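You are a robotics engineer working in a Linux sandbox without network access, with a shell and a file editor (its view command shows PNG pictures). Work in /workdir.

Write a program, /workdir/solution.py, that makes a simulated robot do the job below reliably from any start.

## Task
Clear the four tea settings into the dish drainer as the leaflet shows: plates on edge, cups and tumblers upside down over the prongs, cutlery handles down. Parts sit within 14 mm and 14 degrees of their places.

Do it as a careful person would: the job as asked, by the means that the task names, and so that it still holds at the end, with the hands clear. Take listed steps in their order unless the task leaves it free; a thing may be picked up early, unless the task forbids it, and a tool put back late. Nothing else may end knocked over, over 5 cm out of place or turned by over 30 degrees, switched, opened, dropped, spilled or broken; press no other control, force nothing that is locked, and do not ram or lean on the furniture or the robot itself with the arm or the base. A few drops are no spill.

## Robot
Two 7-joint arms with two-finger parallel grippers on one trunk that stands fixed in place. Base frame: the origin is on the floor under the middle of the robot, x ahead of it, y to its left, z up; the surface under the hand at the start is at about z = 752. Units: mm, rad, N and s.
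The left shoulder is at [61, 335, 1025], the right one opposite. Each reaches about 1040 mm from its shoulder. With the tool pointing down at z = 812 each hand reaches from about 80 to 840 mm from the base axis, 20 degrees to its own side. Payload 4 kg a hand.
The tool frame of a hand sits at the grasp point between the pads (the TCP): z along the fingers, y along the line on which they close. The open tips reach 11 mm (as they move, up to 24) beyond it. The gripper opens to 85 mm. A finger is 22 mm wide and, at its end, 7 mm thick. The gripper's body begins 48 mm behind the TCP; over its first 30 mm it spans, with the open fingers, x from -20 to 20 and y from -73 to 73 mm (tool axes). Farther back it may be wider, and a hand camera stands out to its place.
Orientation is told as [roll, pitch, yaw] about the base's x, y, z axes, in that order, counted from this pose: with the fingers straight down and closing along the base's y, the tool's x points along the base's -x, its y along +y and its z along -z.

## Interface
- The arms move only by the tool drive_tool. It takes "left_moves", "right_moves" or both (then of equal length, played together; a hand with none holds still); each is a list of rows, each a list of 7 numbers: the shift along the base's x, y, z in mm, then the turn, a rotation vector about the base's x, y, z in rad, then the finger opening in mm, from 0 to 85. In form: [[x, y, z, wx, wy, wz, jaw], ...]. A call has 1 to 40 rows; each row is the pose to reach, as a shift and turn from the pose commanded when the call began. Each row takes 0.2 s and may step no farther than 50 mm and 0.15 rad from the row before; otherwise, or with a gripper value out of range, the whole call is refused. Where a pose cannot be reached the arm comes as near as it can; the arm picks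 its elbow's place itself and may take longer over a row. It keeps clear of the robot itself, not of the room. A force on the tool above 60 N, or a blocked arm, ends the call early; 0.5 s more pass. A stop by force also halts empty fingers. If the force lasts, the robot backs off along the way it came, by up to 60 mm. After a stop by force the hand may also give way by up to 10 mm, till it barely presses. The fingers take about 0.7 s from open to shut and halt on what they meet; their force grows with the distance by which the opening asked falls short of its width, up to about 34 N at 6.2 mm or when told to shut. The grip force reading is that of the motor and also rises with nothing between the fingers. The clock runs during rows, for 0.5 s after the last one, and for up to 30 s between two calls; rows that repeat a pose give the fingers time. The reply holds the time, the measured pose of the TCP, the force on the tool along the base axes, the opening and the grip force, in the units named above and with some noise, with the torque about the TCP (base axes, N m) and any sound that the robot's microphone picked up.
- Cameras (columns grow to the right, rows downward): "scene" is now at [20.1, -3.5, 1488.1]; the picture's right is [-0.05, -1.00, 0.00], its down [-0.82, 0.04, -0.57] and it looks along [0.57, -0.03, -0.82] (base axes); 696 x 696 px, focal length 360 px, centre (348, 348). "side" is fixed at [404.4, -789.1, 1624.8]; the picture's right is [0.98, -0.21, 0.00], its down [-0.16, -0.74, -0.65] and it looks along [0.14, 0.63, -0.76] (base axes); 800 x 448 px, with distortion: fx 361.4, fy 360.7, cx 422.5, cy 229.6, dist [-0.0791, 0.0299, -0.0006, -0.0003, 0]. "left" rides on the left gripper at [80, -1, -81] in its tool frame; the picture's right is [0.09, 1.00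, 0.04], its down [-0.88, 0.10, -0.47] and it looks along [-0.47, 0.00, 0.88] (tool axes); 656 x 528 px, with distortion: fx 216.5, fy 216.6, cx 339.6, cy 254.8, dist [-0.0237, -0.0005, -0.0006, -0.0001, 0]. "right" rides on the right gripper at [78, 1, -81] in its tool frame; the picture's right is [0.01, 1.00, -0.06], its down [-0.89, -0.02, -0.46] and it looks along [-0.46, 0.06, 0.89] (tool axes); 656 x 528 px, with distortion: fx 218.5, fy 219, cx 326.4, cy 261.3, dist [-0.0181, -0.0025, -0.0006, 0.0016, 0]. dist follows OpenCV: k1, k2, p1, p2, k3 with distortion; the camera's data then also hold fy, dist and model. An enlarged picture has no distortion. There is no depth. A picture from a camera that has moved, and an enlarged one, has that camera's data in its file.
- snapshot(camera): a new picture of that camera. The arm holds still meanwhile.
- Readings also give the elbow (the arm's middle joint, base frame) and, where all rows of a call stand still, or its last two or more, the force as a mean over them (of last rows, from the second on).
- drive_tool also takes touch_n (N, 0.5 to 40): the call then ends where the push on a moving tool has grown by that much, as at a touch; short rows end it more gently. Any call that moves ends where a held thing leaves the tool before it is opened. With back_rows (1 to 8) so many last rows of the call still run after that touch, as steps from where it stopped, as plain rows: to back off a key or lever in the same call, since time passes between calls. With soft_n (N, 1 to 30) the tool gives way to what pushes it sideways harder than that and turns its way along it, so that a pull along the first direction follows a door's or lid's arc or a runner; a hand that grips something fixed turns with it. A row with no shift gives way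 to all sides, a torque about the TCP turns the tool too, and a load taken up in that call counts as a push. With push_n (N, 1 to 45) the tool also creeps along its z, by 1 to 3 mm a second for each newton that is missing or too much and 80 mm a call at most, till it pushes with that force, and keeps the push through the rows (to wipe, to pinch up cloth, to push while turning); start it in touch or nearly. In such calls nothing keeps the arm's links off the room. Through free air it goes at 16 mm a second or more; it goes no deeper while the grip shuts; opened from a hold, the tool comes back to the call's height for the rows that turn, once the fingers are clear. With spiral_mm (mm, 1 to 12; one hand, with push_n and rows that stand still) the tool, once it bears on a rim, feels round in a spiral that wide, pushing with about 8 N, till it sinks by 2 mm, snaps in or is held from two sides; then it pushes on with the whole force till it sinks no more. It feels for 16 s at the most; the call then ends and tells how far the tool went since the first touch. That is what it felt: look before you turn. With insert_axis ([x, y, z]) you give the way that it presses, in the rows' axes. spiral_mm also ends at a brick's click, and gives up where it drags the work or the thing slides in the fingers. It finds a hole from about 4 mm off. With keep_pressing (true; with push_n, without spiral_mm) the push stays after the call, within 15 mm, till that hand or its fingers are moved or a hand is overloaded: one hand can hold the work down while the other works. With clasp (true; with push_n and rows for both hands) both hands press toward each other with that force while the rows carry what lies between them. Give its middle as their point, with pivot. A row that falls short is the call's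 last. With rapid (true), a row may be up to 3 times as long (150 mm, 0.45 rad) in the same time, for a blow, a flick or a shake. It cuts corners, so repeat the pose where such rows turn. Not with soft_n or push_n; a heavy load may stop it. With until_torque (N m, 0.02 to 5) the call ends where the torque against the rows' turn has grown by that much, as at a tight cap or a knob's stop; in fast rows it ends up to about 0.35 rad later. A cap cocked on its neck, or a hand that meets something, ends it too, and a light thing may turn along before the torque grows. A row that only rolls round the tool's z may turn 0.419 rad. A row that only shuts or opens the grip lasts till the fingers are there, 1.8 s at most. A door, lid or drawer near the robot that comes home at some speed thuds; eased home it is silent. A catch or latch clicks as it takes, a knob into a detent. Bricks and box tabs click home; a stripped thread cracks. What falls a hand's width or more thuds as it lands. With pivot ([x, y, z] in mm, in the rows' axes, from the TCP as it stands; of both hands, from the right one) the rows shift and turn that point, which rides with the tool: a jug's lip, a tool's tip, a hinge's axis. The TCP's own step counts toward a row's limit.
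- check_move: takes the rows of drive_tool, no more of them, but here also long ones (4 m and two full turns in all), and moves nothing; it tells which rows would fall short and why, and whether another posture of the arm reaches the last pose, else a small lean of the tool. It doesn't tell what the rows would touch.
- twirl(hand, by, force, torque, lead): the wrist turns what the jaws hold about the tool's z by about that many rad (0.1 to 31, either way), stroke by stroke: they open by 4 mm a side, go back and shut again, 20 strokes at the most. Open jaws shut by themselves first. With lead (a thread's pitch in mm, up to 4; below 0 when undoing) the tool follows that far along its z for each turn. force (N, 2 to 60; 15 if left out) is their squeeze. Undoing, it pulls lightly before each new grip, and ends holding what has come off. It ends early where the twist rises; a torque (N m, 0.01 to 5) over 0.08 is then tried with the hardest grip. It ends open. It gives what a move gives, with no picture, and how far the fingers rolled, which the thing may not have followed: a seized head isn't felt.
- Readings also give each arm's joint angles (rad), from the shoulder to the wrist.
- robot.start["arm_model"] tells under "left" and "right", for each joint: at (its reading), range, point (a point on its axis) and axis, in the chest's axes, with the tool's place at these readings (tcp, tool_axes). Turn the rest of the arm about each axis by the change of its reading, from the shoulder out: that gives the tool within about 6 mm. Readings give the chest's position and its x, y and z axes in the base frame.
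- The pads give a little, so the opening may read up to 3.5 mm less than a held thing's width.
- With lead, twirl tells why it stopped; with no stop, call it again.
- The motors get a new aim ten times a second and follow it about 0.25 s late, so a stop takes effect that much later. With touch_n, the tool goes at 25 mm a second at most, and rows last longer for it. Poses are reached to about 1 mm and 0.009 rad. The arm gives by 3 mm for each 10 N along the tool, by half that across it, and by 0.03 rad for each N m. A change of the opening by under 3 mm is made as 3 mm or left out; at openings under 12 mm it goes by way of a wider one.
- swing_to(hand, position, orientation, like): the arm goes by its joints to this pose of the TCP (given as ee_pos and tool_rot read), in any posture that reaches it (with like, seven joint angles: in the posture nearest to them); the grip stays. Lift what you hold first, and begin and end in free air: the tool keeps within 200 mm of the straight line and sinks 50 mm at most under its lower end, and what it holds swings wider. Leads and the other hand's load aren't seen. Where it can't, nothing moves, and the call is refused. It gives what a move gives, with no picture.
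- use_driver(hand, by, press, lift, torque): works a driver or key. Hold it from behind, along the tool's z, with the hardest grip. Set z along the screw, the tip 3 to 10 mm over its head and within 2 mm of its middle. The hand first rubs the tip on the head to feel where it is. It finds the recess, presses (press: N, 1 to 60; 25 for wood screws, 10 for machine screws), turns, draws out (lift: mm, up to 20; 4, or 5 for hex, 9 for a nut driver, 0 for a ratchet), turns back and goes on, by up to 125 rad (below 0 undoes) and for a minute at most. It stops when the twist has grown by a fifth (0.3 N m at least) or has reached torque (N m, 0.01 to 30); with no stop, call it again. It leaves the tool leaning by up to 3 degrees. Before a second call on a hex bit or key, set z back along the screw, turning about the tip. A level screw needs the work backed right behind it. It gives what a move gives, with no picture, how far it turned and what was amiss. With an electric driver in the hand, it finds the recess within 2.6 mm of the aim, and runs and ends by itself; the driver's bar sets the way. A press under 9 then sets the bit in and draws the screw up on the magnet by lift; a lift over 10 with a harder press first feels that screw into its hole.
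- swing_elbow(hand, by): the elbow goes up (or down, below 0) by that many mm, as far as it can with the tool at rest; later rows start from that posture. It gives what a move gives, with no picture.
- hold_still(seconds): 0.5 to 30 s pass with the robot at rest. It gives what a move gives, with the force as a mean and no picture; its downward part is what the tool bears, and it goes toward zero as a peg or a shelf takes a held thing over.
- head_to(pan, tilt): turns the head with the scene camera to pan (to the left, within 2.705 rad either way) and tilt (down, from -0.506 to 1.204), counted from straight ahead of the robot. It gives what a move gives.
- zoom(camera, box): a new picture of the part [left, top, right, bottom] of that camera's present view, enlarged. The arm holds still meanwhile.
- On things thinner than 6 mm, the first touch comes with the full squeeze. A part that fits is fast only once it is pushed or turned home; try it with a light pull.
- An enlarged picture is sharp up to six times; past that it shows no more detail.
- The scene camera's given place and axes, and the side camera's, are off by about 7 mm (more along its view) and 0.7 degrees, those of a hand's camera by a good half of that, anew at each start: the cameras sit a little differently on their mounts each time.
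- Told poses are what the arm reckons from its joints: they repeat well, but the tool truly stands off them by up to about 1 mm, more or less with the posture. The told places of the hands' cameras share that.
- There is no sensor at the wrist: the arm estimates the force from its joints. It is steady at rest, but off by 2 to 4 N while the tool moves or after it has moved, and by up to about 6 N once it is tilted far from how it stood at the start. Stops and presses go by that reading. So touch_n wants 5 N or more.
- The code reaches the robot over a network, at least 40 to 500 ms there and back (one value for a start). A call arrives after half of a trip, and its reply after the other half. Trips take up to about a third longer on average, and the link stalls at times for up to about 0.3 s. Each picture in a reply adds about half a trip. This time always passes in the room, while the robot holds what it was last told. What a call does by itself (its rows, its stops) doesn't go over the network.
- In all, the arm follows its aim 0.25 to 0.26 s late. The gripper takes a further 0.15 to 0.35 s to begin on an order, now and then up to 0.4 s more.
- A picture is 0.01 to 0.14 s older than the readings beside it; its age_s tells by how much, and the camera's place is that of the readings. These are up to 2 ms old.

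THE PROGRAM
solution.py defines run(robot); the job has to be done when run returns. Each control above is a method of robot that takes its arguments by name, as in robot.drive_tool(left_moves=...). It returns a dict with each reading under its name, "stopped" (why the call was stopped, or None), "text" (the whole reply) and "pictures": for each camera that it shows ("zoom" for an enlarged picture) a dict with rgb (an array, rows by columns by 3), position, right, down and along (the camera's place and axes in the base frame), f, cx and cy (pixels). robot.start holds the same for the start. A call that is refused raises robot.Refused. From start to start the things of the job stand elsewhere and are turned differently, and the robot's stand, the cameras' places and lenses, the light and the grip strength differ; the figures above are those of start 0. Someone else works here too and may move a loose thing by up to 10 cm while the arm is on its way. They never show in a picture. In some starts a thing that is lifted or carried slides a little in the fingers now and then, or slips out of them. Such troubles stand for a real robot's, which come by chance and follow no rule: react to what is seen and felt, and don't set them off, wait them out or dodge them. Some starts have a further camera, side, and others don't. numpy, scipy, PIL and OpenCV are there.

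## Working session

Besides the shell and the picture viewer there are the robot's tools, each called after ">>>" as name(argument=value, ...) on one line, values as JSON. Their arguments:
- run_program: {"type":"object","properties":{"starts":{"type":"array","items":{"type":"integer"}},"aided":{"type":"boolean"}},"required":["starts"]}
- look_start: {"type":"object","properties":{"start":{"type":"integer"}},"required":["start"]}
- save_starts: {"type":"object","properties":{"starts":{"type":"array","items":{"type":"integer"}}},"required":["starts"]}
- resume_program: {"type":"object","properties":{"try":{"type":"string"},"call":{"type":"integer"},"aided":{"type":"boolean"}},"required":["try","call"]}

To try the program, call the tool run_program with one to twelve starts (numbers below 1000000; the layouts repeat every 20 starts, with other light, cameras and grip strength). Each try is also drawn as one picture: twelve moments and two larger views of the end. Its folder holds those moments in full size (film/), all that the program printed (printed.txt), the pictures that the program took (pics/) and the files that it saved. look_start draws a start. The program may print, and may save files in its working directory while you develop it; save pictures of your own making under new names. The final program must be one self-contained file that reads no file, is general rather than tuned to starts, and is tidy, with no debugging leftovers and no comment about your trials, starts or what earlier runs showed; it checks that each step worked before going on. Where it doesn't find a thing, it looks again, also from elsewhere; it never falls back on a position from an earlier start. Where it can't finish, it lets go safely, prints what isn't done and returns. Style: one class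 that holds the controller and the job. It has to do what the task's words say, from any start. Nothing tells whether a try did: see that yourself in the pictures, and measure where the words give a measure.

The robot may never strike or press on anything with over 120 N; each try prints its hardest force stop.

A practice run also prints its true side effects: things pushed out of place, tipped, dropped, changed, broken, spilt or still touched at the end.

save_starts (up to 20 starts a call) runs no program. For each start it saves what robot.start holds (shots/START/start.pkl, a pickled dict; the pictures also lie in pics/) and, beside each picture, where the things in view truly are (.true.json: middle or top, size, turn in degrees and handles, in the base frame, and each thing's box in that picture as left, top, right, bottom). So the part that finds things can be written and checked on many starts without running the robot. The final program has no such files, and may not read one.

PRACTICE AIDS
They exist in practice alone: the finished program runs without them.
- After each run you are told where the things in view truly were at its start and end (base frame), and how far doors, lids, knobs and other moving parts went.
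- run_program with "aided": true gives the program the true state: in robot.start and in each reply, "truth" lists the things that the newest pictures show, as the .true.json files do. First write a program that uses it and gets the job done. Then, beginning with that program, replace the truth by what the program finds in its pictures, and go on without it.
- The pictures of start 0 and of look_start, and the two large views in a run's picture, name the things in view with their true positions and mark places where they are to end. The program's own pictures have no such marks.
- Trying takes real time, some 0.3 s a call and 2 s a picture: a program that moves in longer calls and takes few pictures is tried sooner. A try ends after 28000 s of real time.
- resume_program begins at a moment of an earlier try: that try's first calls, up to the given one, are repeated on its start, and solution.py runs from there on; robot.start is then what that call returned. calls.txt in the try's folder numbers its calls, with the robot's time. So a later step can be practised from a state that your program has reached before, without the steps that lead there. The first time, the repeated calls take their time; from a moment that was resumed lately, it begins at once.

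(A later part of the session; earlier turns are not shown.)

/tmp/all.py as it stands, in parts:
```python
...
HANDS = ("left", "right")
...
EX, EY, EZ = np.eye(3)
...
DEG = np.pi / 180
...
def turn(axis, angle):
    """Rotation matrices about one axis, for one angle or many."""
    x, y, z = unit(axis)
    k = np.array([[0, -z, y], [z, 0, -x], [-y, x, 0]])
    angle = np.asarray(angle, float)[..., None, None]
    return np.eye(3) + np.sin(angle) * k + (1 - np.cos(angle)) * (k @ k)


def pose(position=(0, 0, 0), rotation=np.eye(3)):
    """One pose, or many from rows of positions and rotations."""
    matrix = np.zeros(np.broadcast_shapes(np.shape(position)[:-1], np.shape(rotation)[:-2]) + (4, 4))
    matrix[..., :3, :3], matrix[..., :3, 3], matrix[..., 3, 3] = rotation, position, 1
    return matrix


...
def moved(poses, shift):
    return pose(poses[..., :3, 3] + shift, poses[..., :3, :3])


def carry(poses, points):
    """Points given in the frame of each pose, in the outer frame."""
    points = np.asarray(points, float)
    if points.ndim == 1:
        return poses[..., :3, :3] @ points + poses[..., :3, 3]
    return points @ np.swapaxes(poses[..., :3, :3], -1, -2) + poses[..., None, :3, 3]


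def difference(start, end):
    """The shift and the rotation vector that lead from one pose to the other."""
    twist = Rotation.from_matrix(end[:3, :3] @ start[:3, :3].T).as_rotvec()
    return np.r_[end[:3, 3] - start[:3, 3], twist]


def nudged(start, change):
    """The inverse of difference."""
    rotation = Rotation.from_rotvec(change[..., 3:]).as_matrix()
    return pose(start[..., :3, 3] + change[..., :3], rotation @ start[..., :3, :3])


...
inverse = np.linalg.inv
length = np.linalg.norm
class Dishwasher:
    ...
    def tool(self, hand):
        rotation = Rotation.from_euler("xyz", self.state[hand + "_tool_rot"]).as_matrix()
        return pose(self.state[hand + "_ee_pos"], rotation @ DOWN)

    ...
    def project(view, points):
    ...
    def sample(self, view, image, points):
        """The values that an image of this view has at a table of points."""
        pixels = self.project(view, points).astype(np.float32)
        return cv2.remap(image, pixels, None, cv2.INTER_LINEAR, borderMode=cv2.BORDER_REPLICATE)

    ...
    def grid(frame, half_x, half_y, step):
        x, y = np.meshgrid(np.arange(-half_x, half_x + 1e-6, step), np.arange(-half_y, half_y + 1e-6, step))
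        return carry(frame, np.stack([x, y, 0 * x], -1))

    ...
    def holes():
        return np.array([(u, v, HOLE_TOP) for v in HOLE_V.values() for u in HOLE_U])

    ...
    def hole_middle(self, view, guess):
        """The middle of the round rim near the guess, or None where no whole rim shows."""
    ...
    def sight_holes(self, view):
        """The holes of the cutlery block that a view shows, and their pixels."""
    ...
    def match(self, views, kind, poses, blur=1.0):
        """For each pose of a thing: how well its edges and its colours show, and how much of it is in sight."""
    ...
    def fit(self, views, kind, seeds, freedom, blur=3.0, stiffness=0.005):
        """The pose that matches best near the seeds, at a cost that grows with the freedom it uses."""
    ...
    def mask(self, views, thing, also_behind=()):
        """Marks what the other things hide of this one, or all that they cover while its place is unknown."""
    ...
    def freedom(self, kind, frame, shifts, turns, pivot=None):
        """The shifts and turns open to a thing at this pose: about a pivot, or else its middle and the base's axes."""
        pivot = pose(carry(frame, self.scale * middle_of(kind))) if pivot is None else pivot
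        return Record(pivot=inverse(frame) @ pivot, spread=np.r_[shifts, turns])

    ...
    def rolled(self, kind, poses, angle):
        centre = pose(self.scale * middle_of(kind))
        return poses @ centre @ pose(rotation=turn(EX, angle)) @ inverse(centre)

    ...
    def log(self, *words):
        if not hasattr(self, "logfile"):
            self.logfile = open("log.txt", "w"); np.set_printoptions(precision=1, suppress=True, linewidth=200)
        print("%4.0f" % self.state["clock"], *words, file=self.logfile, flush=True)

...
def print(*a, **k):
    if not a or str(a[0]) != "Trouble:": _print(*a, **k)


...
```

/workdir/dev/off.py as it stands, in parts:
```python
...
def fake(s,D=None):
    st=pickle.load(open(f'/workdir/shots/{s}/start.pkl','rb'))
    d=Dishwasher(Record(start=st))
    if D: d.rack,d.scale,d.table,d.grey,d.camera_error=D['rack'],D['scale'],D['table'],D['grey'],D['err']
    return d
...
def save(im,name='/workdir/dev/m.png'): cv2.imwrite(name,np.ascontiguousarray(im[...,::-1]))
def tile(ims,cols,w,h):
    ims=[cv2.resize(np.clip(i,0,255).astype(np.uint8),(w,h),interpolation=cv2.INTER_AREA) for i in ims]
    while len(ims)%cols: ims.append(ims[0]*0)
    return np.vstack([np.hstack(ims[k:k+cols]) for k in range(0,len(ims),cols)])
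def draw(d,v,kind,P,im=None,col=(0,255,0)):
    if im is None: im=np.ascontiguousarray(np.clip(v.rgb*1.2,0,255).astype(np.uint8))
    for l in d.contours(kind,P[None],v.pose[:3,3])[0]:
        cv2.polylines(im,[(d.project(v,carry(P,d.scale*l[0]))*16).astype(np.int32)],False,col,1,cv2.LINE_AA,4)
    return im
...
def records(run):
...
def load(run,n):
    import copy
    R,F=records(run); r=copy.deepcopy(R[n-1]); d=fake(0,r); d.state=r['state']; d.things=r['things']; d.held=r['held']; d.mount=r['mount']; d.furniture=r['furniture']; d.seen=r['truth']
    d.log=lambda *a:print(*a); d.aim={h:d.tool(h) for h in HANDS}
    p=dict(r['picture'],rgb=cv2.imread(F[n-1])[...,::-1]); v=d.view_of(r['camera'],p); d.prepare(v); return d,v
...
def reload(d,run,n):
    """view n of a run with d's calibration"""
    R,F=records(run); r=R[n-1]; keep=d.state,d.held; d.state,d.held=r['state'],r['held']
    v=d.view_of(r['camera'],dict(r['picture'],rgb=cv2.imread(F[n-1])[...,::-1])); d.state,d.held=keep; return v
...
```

View /workdir/dev/m.png

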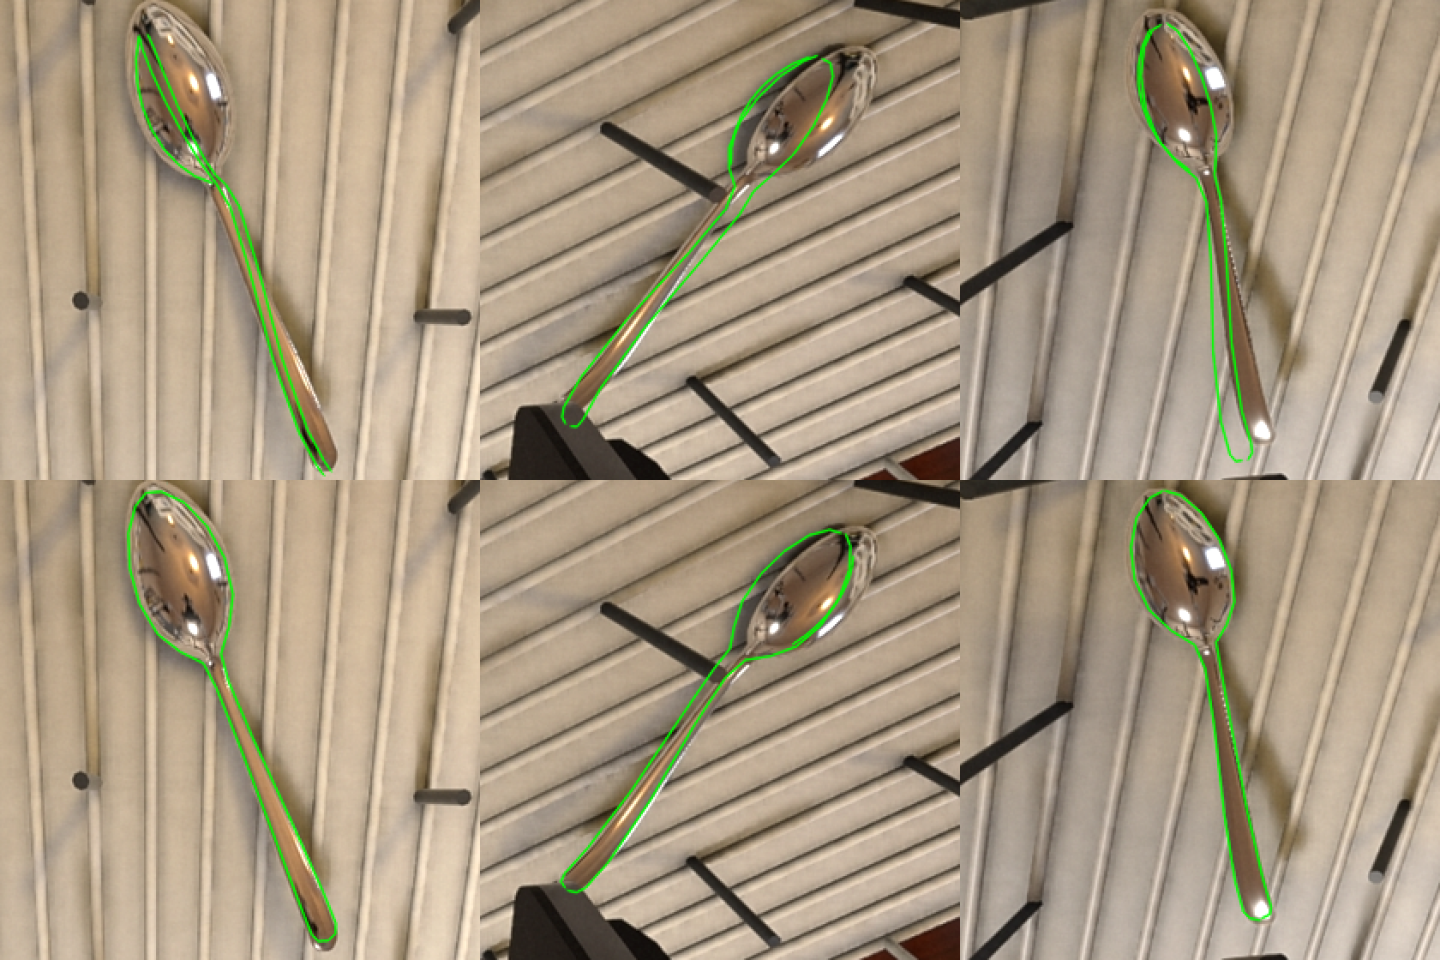

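```bash
cd /workdir/dev; export OMP_NUM_THREADS=1 OPENBLAS_NUM_THREADS=1; cat > t24.py <<'EOF'
from off import *
import all as A
run='022_start43'; ims=[]
d,_=load(run,22); th=next(t for t in d.things if t.last is not None); P0=th.pose; th.pose=None
T=pose((640,-98,768),turn(EZ,21*DEG)@turn(EY,4*DEG)@turn(EX,np.pi))
for N in ((9,10,11),(12,13,14),(19,20,21)):
  V=[reload(d,run,n) for n in N]; d.mask(V,th)
  for roll in (0,np.pi):
    out=[]
    for dz in range(-10,9,2):
      P=moved(d.rolled('spoon',T,roll),dz*EZ); F=d.fit(V,'spoon',[P]*3,d.freedom('spoon',P,(3,3,0),(.03,.03,.03)),1.5)
      out.append([d.match(V,'spoon',F[None],b).score[0] for b in (1.2,.5)])
      if dz==0 and not roll and N[0]==19:
        print(F[:3,3],F[:3,0])
        for v in V:
          c=d.project(v,T[:3,3]).astype(int); r=140; S=np.s_[max(0,c[1]-r):c[1]+r,max(0,c[0]-r):c[0]+r]; ims.append(draw(d,v,'spoon',F)[S])
          ims.append(np.dstack([length(v.maps['edges'],axis=2)*255]*3)[S])
    print(N,roll>0,(np.array(out).T*100).round().astype(int).tolist())
save(tile(ims[::2]+ims[1::2],3,420,420))
EOF
python3 -W ignore t24.py
```

```text
(9, 10, 11) False [[51, 52, 55, 54, 48, 42, 40, 36, 35, 33], [34, 33, 36, 39, 32, 29, 28, 26, 24, 24]]
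(9, 10, 11) True [[50, 49, 41, 37, 36, 36, 36, 33, 33, 34], [34, 33, 28, 26, 26, 25, 26, 25, 23, 25]]
(12, 13, 14) False [[55, 52, 54, 56, 51, 47, 42, 38, 36, 34], [38, 35, 35, 39, 34, 32, 30, 28, 25, 25]]
(12, 13, 14) True [[51, 52, 41, 40, 38, 40, 38, 32, 29, 30], [32, 35, 28, 29, 26, 29, 27, 22, 22, 22]]
[639.55 -96.96 768.  ] [ 0.91  0.38 -0.14]
(19, 20, 21) False [[47, 48, 55, 50, 50, 46, 43, 36, 35, 30], [33, 35, 39, 32, 33, 30, 30, 24, 24, 21]]
(19, 20, 21) True [[45, 41, 41, 39, 31, 31, 30, 28, 30, 27], [32, 29, 28, 27, 25, 22, 20, 20, 21, 18]]
```

View /workdir/dev/m.png

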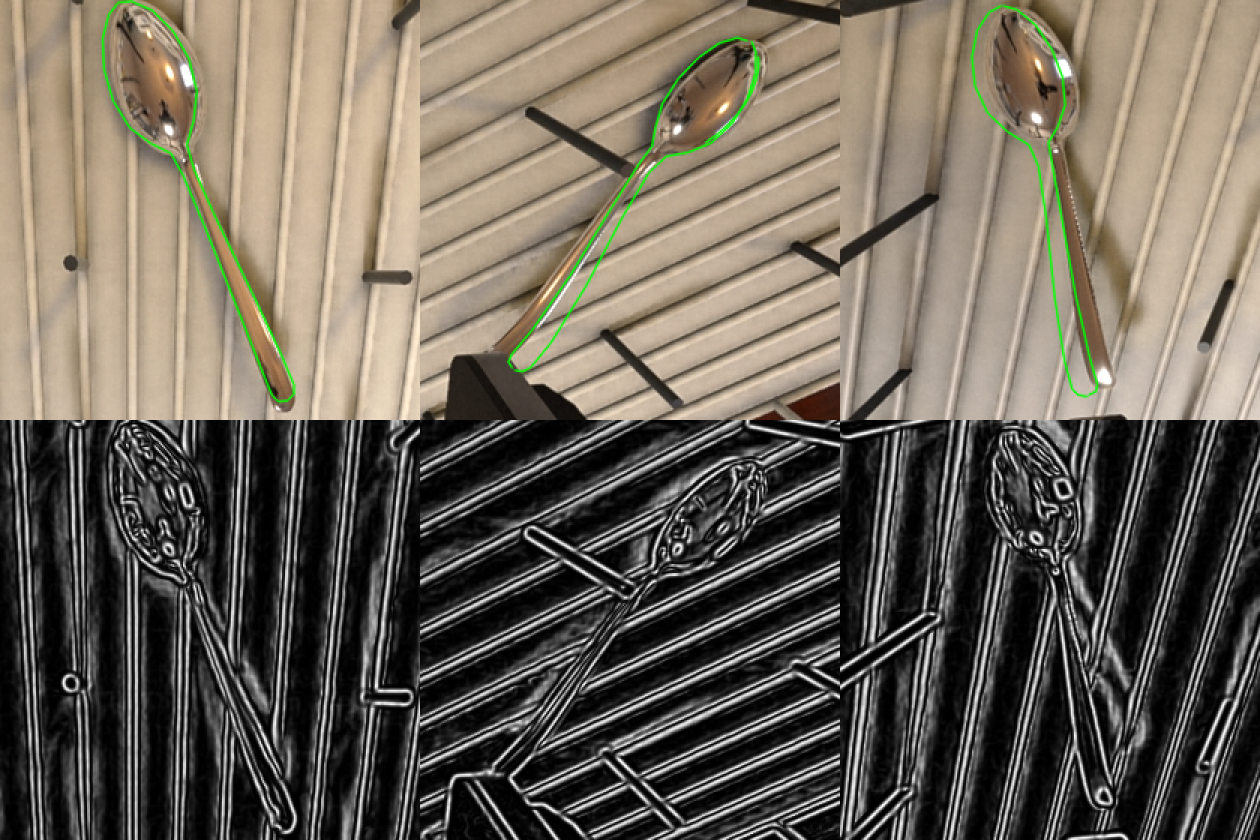

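```bash
cd /workdir/dev; export OMP_NUM_THREADS=1 OPENBLAS_NUM_THREADS=1; cat > t24.py <<'EOF'
from off import *
run='022_start43'
R,F=records(run)
d,_=load(run,22); print(d.rack[:3,3],d.scale,{c:difference(np.eye(4),e) for c,e in d.camera_error.items()})
print([t for t in R[0]['truth'] if 'drain' in t['name']],[t for t in R[18]['truth']][:3])
for n in (9,10,11,18,19,20,21,22):
    e,v=load(run,n); print(n,v.camera,difference(v.told,e.tool(v.camera)@e.mount[v.camera]),v.focal,v.centre,v.distortion,R[n-1]['picture'].get('age_s'),v.told[:3,3],v.told[:3,2])
EOF
python3 -W ignore t24.py; grep rack ../runs/020_start43/log.txt
```

```text
[598.98  -7.84 753.16] 0.9422590656028937 {'scene': array([-4.44, -1.23, 11.16,  0.01, -0.01, -0.  ]), 'left': array([ 2.61, -0.3 ,  5.8 ,  0.  , -0.01,  0.  ]), 'right': array([ 0.25, -2.24,  4.73, -0.  ,  0.  ,  0.  ])}
[{'name': 'dish drainer', 'centre': [602.0, -10.0, 798.0], 'size': [406.0, 277.0, 92.0], 'yaw': -94.0, 'tilt': 0, 'foot_top_z': [752.0, 844.0]}] [{'name': 'dish drainer', 'centre': [602.0, -10.0, 798.0], 'size': [406.0, 277.0, 92.0], 'yaw': -94.0, 'tilt': 0, 'foot_top_z': [752.0, 844.0]}, {'name': 'blue cake plate', 'centre': [582.0, 302.0, 761.0], 'size': [144.0, 144.0, 18.0], 'yaw': -68.0, 'tilt': 0, 'foot_top_z': [752.0, 770.0]}, {'name': 'cake fork', 'centre': [575.0, 320.0, 772.0], 'size': [129.0, 17.0, 14.0], 'yaw': 22.0, 'tilt': 9, 'foot_top_z': [761.0, 784.0], 'handles': [[558.0, 313.0, 770.0]]}]
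9 right [-0.01  0.14  0.3   0.   -0.   -0.  ] [484.8 484.8] [342.1 541. ] (0, 0, 0, 0, 0) 0.082 [ 620.2  -72.9 1002.2] [-0.42 -0.05 -0.91]
10 right [-0.14 -0.    0.19  0.   -0.   -0.  ] [482. 482.] [ 30.7 268.7] (0, 0, 0, 0, 0) 0.074 [709.8 -23.5 983.8] [-0.18  0.19 -0.97]
11 right [-0.22  0.11  0.46 -0.   -0.   -0.  ] [485.4 485.4] [649.4 267.5] (0, 0, 0, 0, 0) 0.08 [ 670.1 -216.3  968.6] [-0.41  0.09 -0.91]
18 right [ 0.05 -0.25 -0.06  0.   -0.   -0.  ] [348.8 348.8] [336.2 308.1] (0, 0, 0, 0, 0) 0.071 [ 619.8  -47.4 1001.1] [-0.37 -0.19 -0.91]
19 right [-0.14 -0.11  0.44  0.   -0.   -0.  ] [484.6 484.6] [339.5 543.4] (0, 0, 0, 0, 0) 0.076 [ 628.2  -76.  1001.8] [-0.42 -0.05 -0.91]
20 right [-0.19 -0.14  0.19  0.   -0.   -0.  ] [484.6 484.6] [ 32.7 270. ] (0, 0, 0, 0, 0) 0.098 [573.3  48.3 950.3] [-0.16 -0.39 -0.91]
21 right [-0.11 -0.16  1.14  0.   -0.   -0.  ] [485.4 485.4] [656.7 267.5] (0, 0, 0, 0, 0) 0.098 [ 749.3 -163.8  968.2] [-0.37 -0.2  -0.91]
22 right [-0.12  0.06  0.29  0.   -0.   -0.  ] [425.4 425.4] [384.2 428.2] (0, 0, 0, 0, 0) 0.082 [685.3 -55.5 927.1] [-0.51 -0.41 -0.76]
  88 rack [599.   -7.8 753.2] 0.9422590656028937 misfit 0.86 21
```

```bash
cd /workdir/dev; export OMP_NUM_THREADS=1 OPENBLAS_NUM_THREADS=1; cat > t24.py <<'EOF'
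from off import *
for p in sorted(glob.glob('/workdir/runs/0[12][90]_*')):
    run=p.split('/')[-1]
    if run[:3] not in('019','020'): continue
    R,F=records(run); T=next(t for t in R[0]['truth'] if 'drain' in t['name']); s=T['size'][0]/420
    k=next(i for i,r in enumerate(R) if i and r['camera']=='scene')
    f=lambda r:'%s %+.3f L%.1f R%.1f'%((r['rack'][:3,3]-np.r_[T['centre'][:2],T['foot_top_z'][0]]).round(1),r['scale']-s,r['err']['left'][2,3],r['err']['right'][2,3])
    print(run[:3],run[9:],'%.3f'%s,f(R[k]),'|',f(R[-1]),[l.split()[-2] for l in open(p+'/log.txt') if 'misfit' in l])
EOF
python3 -W ignore t24.py
```

```text
019 21 0.986 [-2.2  0.2  0.3] -0.011 L-3.2 R2.5 | [-2.6  1.   0.7] -0.018 L-1.5 R4.1 ['0.69']
019 22 1.019 [-1.6  0.4  0.6] -0.003 L-5.8 R3.7 | [-1.8  0.7  0.8] -0.006 L-5.2 R4.2 ['0.34']
019 23 0.967 [ 0.1 -1.4 -1. ] +0.004 L5.3 R1.2 | [-0.  -1.1 -0.8] +0.002 L6.0 R1.9 ['0.40']
019 24 1.024 [-0.  -0.2 -0.3] -0.002 L-3.4 R-1.3 | [-0.4  0.1 -0. ] -0.006 L-2.6 R-0.5 ['0.43']
019 25 0.983 [-2.3  0.9  0. ] -0.014 L-5.6 R-2.3 | [-2.8  1.8  0.5] -0.021 L-3.9 R-0.5 ['0.61']
019 26 0.979 [-0.  -0.3 -0.2] +0.005 L-4.4 R4.3 | [-0.1 -0.2 -0.2] +0.004 L-4.2 R4.4 ['0.31']
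019 27 0.983 [-0.6 -0.   0.7] -0.002 L0.8 R6.7 | [-0.8  0.2  0.8] -0.005 L1.4 R7.3 ['0.42']
019 28 0.998 [-0.7 -0.5 -0.3] +0.001 L2.5 R-6.9 | [-0.8 -0.5 -0.3] +0.001 L2.6 R-6.8 ['0.28']
019 29 1.010 [ 0.1 -1.1  0.1] +0.005 L5.4 R6.7 | [-0.1 -0.9  0.2] +0.003 L5.8 R7.0 ['0.39']
019 40 0.971 [-0.6  1.1  1.1] -0.005 L-0.1 R0.4 | [-0.6  1.5  1.3] -0.007 L0.5 R1.0 ['0.52']
019 41 0.986 [-0.9  0.2  0.3] -0.004 L0.6 R1.2 | [-1.   0.4  0.4] -0.006 L1.1 R1.7 ['0.29']
019 42 1.019 [-1.4  0.4  0.5] -0.003 L6.5 R0.6 | [-1.5  0.7  0.6] -0.005 L7.0 R1.1 ['0.37']
020 43 0.967 [-2.4  0.9  0.5] -0.015 L3.4 R2.3 | [-1.7  4.   1.2] -0.024 L5.8 R4.7 ['0.86']
020 44 1.024 [-0.6 -1.2  0.2] -0.001 L0.7 R1.5 | [-0.8 -0.9  0.3] -0.003 L1.3 R2.1 ['0.41']
020 45 0.983 [-2.4 -0.7  0. ] -0.005 L-0.1 R-4.3 | [-2.6 -0.4  0.2] -0.008 L0.6 R-3.6 ['0.37']
020 46 0.979 [-0.9  1.5  0.7] -0.006 L-14.6 R-4.8 | [-1.   1.7  0.9] -0.007 L-14.1 R-4.3 ['0.37']
020 47 0.983 [-1.3  0.1  0.6] -0.007 L3.0 R0.8 | [-1.5  0.5  0.9] -0.011 L3.9 R1.7 ['0.47']
020 48 0.998 [ 1.1  0.1 -0.6] +0.002 L-0.8 R4.0 | [ 0.9  0.3 -0.4] -0.000 L-0.3 R4.6 ['0.45']
020 49 1.010 [-1.2 -0.9  0.7] -0.005 L-2.5 R-4.1 | [-1.6 -0.3  1.1] -0.010 L-1.2 R-2.8 ['0.60']
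020 60 0.971 [-1.  -0.9  0.9] -0.001 L-2.8 R-0.6 | [-1.1 -0.7  1. ] -0.003 L-2.3 R-0.2 ['0.41']
020 61 0.986 [-0.2  0.4  0.2] +0.000 L0.7 R-8.6 | [-0.2  0.5  0.2] -0.001 L0.9 R-8.3 ['0.29']
020 62 1.019 [-0.7  1.1  0.9] -0.004 L-6.7 R1.8 | [-0.8  1.4  1.1] -0.007 L-6.0 R2.4 ['0.43']
020 63 0.967 [-1.2 -0.1 -0.7] +0.001 L6.9 R-0.1 | [-1.3  0.  -0.6] +0.000 L7.1 R0.2 ['0.28']
020 64 1.024 [-0.8  0.   0.4] -0.005 L-4.3 R-3.2 | [-1.   0.4  0.6] -0.008 L-3.6 R-2.5 ['0.43']
```

```bash
cd /workdir/dev; export OMP_NUM_THREADS=1 OPENBLAS_NUM_THREADS=1; cat > cal0.py <<'EOF'
# collects hole sightings of all runs
from off import *
out={}
for p in sorted(glob.glob('/workdir/runs/0[12][90]_*')):
    run=p.split('/')[-1]
    if run[:3] not in('019','020'): continue
    R,F=records(run); T=next(t for t in R[0]['truth'] if 'drain' in t['name'])
    k=next(i for i,r in enumerate(R) if i and r['camera']=='scene')
    d,_=load(run,k+1); S=[]
    for n in range(1,k+1):
        s=d.sight_holes(reload(d,run,n))
        for v,_,_ in s: v.rgb=None; v.arms=None
        S+=s
    out[run]=(T,S,d.rack,d.scale); _C=None
pickle.dump(out,open('cal.pkl','wb'))
EOF
python3 -W ignore cal0.py; cat > cal1.py <<'EOF'
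from off import *
D=pickle.load(open('cal.pkl','rb')); d=fake(0)
def adjust(S,rack,fs,tool=0,show=False):
    cams=list(d.camera_error); spread=np.concatenate([[30,30,12,.1,.04]]+[np.r_[np.repeat([4,.007],3)*(1 if c in HANDS else 2),fs] for c in cams]+[[tool]*3*len(S)])
    first=np.r_[rack[:3,3],np.arctan2(rack[1,0],rack[0,0]),1,np.zeros(21+3*len(S))]
    def mis(x):
        v=first+x*spread; rk=pose(v[:3],turn(EZ,v[3])); E=dict(zip(cams,v[5:26].reshape(-1,7))); err=[.3*x]
        for (w,h,px),sh in zip(S,v[26:].reshape(-1,3)):
            w=Record(**vars(w)); w.pose=moved(w.told@nudged(np.eye(4),E[w.camera][:6]),sh); w.focal=w.focal*(1+E[w.camera][6]); P=carry(rk,v[4]*h)
            err.append(((d.project(w,P)-px)*length(P.mean(0)-w.pose[:3,3])/w.focal).ravel())
        return err
    x=least_squares(lambda x:np.concatenate(mis(x)),np.zeros(len(first)),loss='soft_l1').x; return first+x*spread,mis(x)[1:]
for run,(T,S,rack,sc) in D.items():
    o=run[9:]
    for fs in (1e-6,.02):
        v,e=adjust(S,rack,fs,1e-6); o+=' | %s %+.3f rms %.2f'%((v[:3]-np.r_[T['centre'][:2],T['foot_top_z'][0]]).round(1),v[4]-T['size'][0]/420,np.sqrt(np.mean(np.concatenate(e)**2)))
    print(o,(100*v[11:26:7]).round(1))
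EOF
python3 -W ignore cal1.py
```

```text
21 | [-2.2  0.2  0.3] -0.011 rms 0.34 | [-4.2  4.   2.1] -0.042 rms 0.30 [3.4 3.3 4.1]
22 | [-1.7  0.4  0.6] -0.003 rms 0.07 | [-1.7  0.4  0.6] -0.003 rms 0.07 [ 0.2 -0.3  0.3]
23 | [ 0.1 -1.4 -0.9] +0.004 rms 0.13 | [ 0.  -1.2 -0.8] +0.002 rms 0.12 [ 0.8  0.2 -0.1]
24 | [-0.  -0.2 -0.3] -0.002 rms 0.18 | [ 0.9 -1.1 -0.9] +0.008 rms 0.18 [-1.2 -1.2 -0.7]
25 | [-2.3  0.9  0. ] -0.014 rms 0.25 | [-3.4  2.3  0.8] -0.026 rms 0.24 [1.2 1.6 1.4]
26 | [-0.  -0.3 -0.2] +0.005 rms 0.19 | [ 1.1 -2.1 -1.2] +0.021 rms 0.17 [-1.3 -2.3 -1.4]
27 | [-0.6 -0.   0.7] -0.002 rms 0.21 | [-0.5 -0.2  0.6] -0.001 rms 0.21 [ 0.4 -0.6 -0.1]
28 | [-0.7 -0.5 -0.3] +0.001 rms 0.22 | [-0.5 -0.8 -0.4] +0.004 rms 0.21 [-1.8  0.4 -0.3]
29 | [ 0.1 -1.1  0.1] +0.005 rms 0.15 | [ 0.3 -1.3 -0. ] +0.007 rms 0.15 [-1.1 -0.1  0. ]
40 | [-0.6  1.1  1.1] -0.005 rms 0.45 | [ 1.4 -2.3 -0.6] +0.024 rms 0.43 [-2.7 -3.  -3.1]
41 | [-0.9  0.2  0.3] -0.004 rms 0.12 | [-0.5 -0.4 -0.1] +0.001 rms 0.11 [-0.9  0.1 -1. ]
42 | [-1.3  0.4  0.5] -0.003 rms 0.12 | [-1.6  0.9  0.7] -0.007 rms 0.12 [0.  0.9 0.1]
43 | [-2.4  0.9  0.5] -0.014 rms 0.50 | [-5.8  6.6  3.4] -0.062 rms 0.45 [5.4 5.2 6.1]
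44 | [-0.6 -1.3  0.2] -0.001 rms 0.22 | [-1.3 -0.6  0.6] -0.008 rms 0.21 [2.1 0.6 0.4]
45 | [-2.4 -0.7  0. ] -0.005 rms 0.19 | [-2.2 -1.  -0.1] -0.003 rms 0.19 [-0.2 -0.2 -0.3]
46 | [-0.9  1.5  0.7] -0.006 rms 0.20 | [0.  0.3 0.1] +0.006 rms 0.19 [-0.6 -1.5 -1.6]
47 | [-1.3  0.1  0.6] -0.007 rms 0.17 | [-1.6  0.6  0.9] -0.012 rms 0.16 [0.  1.  0.1]
48 | [ 1.1  0.1 -0.6] +0.002 rms 0.17 | [ 0.8  0.4 -0.4] -0.001 rms 0.17 [ 0.7 -0.4  1. ]
49 | [-1.2 -0.9  0.7] -0.005 rms 0.35 | [-2.   0.3  1.3] -0.015 rms 0.35 [0.  1.5 1. ]
60 | [-1.  -0.9  0.9] -0.001 rms 0.34 | [-1.7  0.2  1.5] -0.010 rms 0.34 [0.8 1.3 0.9]
61 | [-0.2  0.4  0.2] +0.000 rms 0.22 | [ 1.1 -1.8 -1. ] +0.019 rms 0.20 [-1.1 -2.1 -2.1]
62 | [-0.7  1.1  1. ] -0.005 rms 0.26 | [-2.2  3.9  2.2] -0.027 rms 0.24 [3.4 2.1 2.5]
63 | [-1.2 -0.1 -0.7] +0.001 rms 0.16 | [-1.1 -0.3 -0.8] +0.003 rms 0.16 [ 0.1 -0.8  0.2]
64 | [-0.8  0.   0.4] -0.005 rms 0.26 | [ 0.  -0.9 -0.1] +0.004 rms 0.26 [ 0.1 -1.4 -0.9]
```

```bash
cd /workdir/dev; export OMP_NUM_THREADS=1 OPENBLAS_NUM_THREADS=1; sed -i 's/^for run,(T,S,rack,sc) in D.items():/for run,(T,S,rack,sc) in (D.items() if __name__=="__main__" else ()):/' cal1.py; cat > cal2.py <<'EOF'
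from cal1 import *
ims=[]
for run in ('020_start43','019_start40'):
    T,S,rack,sc=D[run]; v,e=adjust(S,rack,1e-6,1e-6)
    for (w,h,px),r in zip(S,e): r=r.reshape(-1,2); print(w.camera,len(h),r.mean(0),r.std(0))
    print(e[1].reshape(-1,2).T)
    dd,_=load(run,10)
    for n in (2,3,6):
        w=reload(dd,run,n); fr=dd.rack@pose(dd.scale*dd.holes().mean(0)); g=dd.grid(fr,85,42,.25); im=np.ascontiguousarray(np.clip(dd.sample(w,w.rgb,g)*1.3,0,255).astype(np.uint8))
        for hh in carry(dd.rack,dd.scale*dd.holes()):
            m=dd.hole_middle(w,hh)
            if m is not None: c=(carry(inverse(fr),m)[:2]+(85,42))*4; cv2.circle(im,tuple((c*16).astype(int).tolist()),int(8.6*4*16),(0,255,0),1,cv2.LINE_AA,4)
        ims.append(im[::-1])
save(tile([ims[k] for k in (0,3,1,4,2,5)],2,680,336))
EOF
python3 -W ignore cal2.py
```

```text
scene 8 [-0. -0.] [0.05 0.02]
left 8 [-0.46 -0.28] [0.22 0.04]
left 8 [-0.41 -0.31] [0.23 0.07]
left 8 [ 0.11 -0.07] [0.09 0.2 ]
left 8 [0.93 0.85] [0.09 0.05]
right 8 [0.42 0.38] [0.11 0.18]
right 8 [0.34 0.47] [0.11 0.12]
right 8 [-0.03 -0.19] [0.11 0.12]
right 8 [-0.94 -0.73] [0.08 0.09]
[[-0.33 -0.38 -0.29 -0.1  -0.69 -0.78 -0.66 -0.44]
 [-0.21 -0.26 -0.29 -0.31 -0.34 -0.32 -0.28 -0.24]]
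scene 8 [-0. -0.] [0.07 0.05]
left 8 [0.49 0.05] [0.14 0.08]
left 8 [0.4  0.08] [0.16 0.04]
left 8 [-0.08  0.09] [0.11 0.07]
left 8 [-1.09 -0.21] [0.09 0.07]
right 8 [-0.42 -0.16] [0.15 0.06]
right 8 [-0.39 -0.31] [0.02 0.05]
right 8 [0.03 0.28] [0.09 0.11]
right 8 [1.09 0.21] [0.07 0.07]
[[ 0.32  0.36  0.4   0.38  0.51  0.63  0.68  0.67]
 [ 0.16  0.12  0.09  0.02  0.08  0.04 -0.03 -0.12]]
```

View /workdir/dev/m.png

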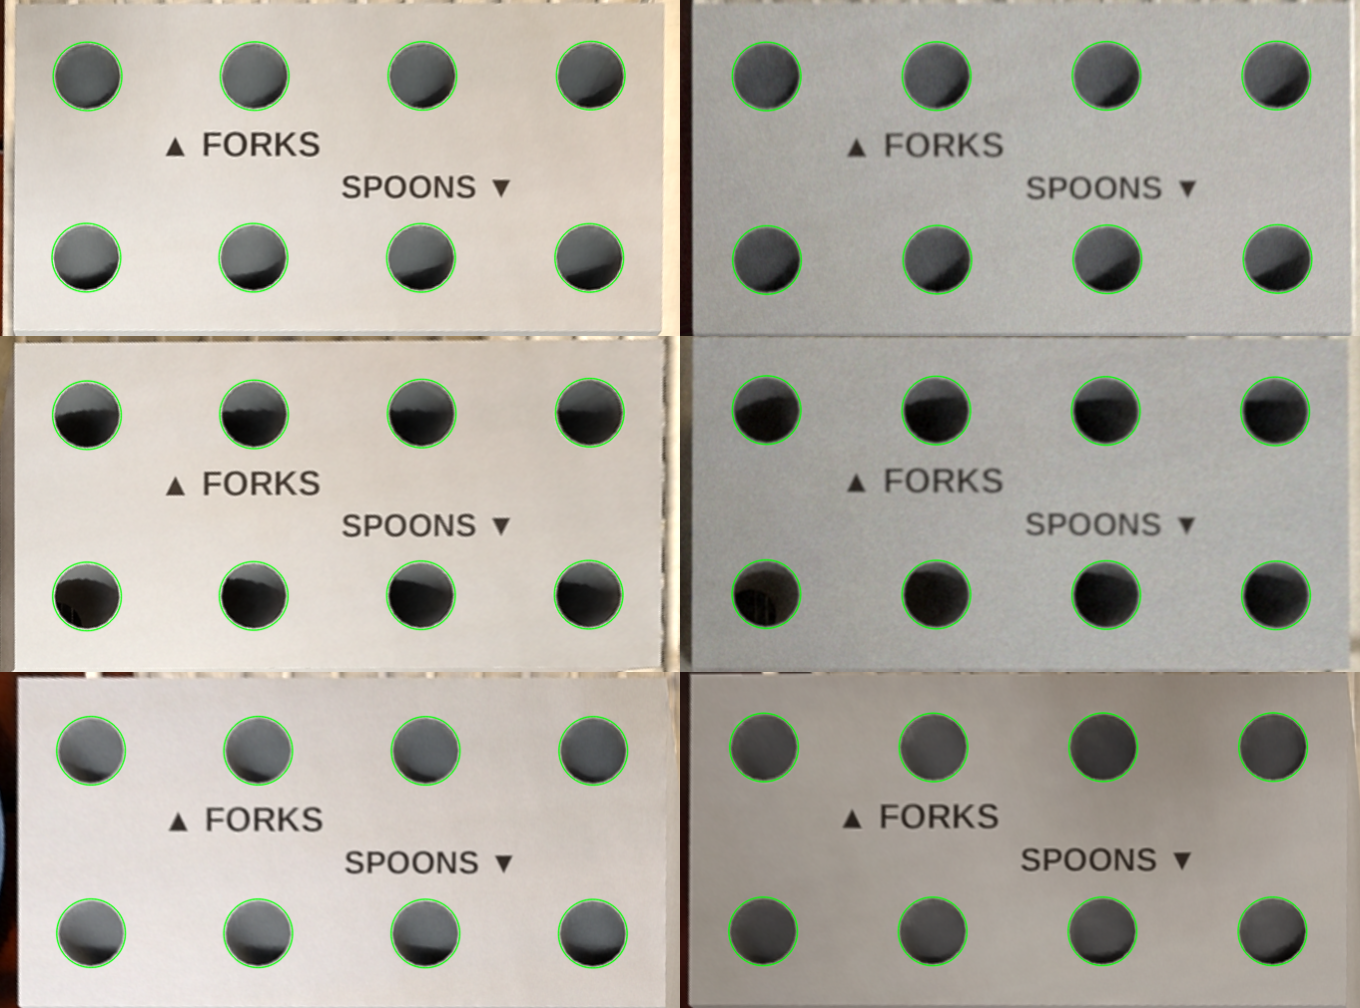

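```bash
cd /workdir/dev; export OMP_NUM_THREADS=1 OPENBLAS_NUM_THREADS=1; cat > cal1.py <<'EOF'
from off import *
D=pickle.load(open('cal.pkl','rb')); d=fake(0)
def adjust(S,rack,arm,tool,w0):
    cams=list(d.camera_error); spread=np.concatenate([[30,30,12,.1,.04]]+[np.r_[np.repeat([4,.007],3)*(1 if c in HANDS else 2),[arm]*3] for c in cams]+[[tool]*3*len(S)])
    first=np.r_[rack[:3,3],np.arctan2(rack[1,0],rack[0,0]),1,np.zeros(27+3*len(S))]
    def mis(x):
        v=first+x*spread; rk=pose(v[:3],turn(EZ,v[3])); E=dict(zip(cams,v[5:32].reshape(-1,9))); err=[w0*x]
        for (w,h,px),sh in zip(S,v[32:].reshape(-1,3)):
            w=Record(**vars(w)); w.pose=moved(w.told@nudged(np.eye(4),E[w.camera][:6]),sh+E[w.camera][6:]); P=carry(rk,v[4]*h)
            err.append(((d.project(w,P)-px)*length(P.mean(0)-w.pose[:3,3])/w.focal).ravel())
        return err
    x=least_squares(lambda x:np.concatenate(mis(x)),np.zeros(len(first)),loss='soft_l1').x; return first+x*spread,mis(x)[1:]
for var in ((0,0,.3),(1,0,.3),(1,0,.15),(1,.2,.1),(.7,.3,.1)):
    E=[]
    for run,(T,S,rack,sc) in D.items():
        v,e=adjust(S,rack,*var); E.append(np.r_[v[:3]-np.r_[T['centre'][:2],T['foot_top_z'][0]],100*(v[4]-T['size'][0]/420),np.sqrt(np.mean(np.concatenate(e)**2))])
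    E=np.array(E); print(var,'mean',E.mean(0),'sd',E.std(0),'max',np.abs(E).max(0))
EOF
python3 -W ignore cal1.py
```

```text
(0, 0, 0.3) mean [-0.91 -0.    0.24 -0.31  0.23] sd [0.86 0.77 0.53 0.51 0.1 ] max [2.39 1.47 1.11 1.45 0.5 ]
(1, 0, 0.3) mean [-0.94 -0.13  0.2  -0.25  0.1 ] sd [0.83 0.71 0.54 0.39 0.04] max [2.57 1.89 1.3  1.13 0.21]
(1, 0, 0.15) mean [-0.97 -0.17  0.19 -0.24  0.09] sd [0.8  0.7  0.51 0.29 0.04] max [2.65 1.73 1.31 0.88 0.21]
(1, 0.2, 0.1) mean [-0.98 -0.19  0.19 -0.23  0.03] sd [0.81 0.7  0.48 0.31 0.01] max [2.28 1.97 1.37 0.78 0.05]
(0.7, 0.3, 0.1) mean [-0.98 -0.17  0.2  -0.24  0.03] sd [0.82 0.72 0.48 0.35 0.  ] max [2.24 1.97 1.32 0.88 0.04]
```

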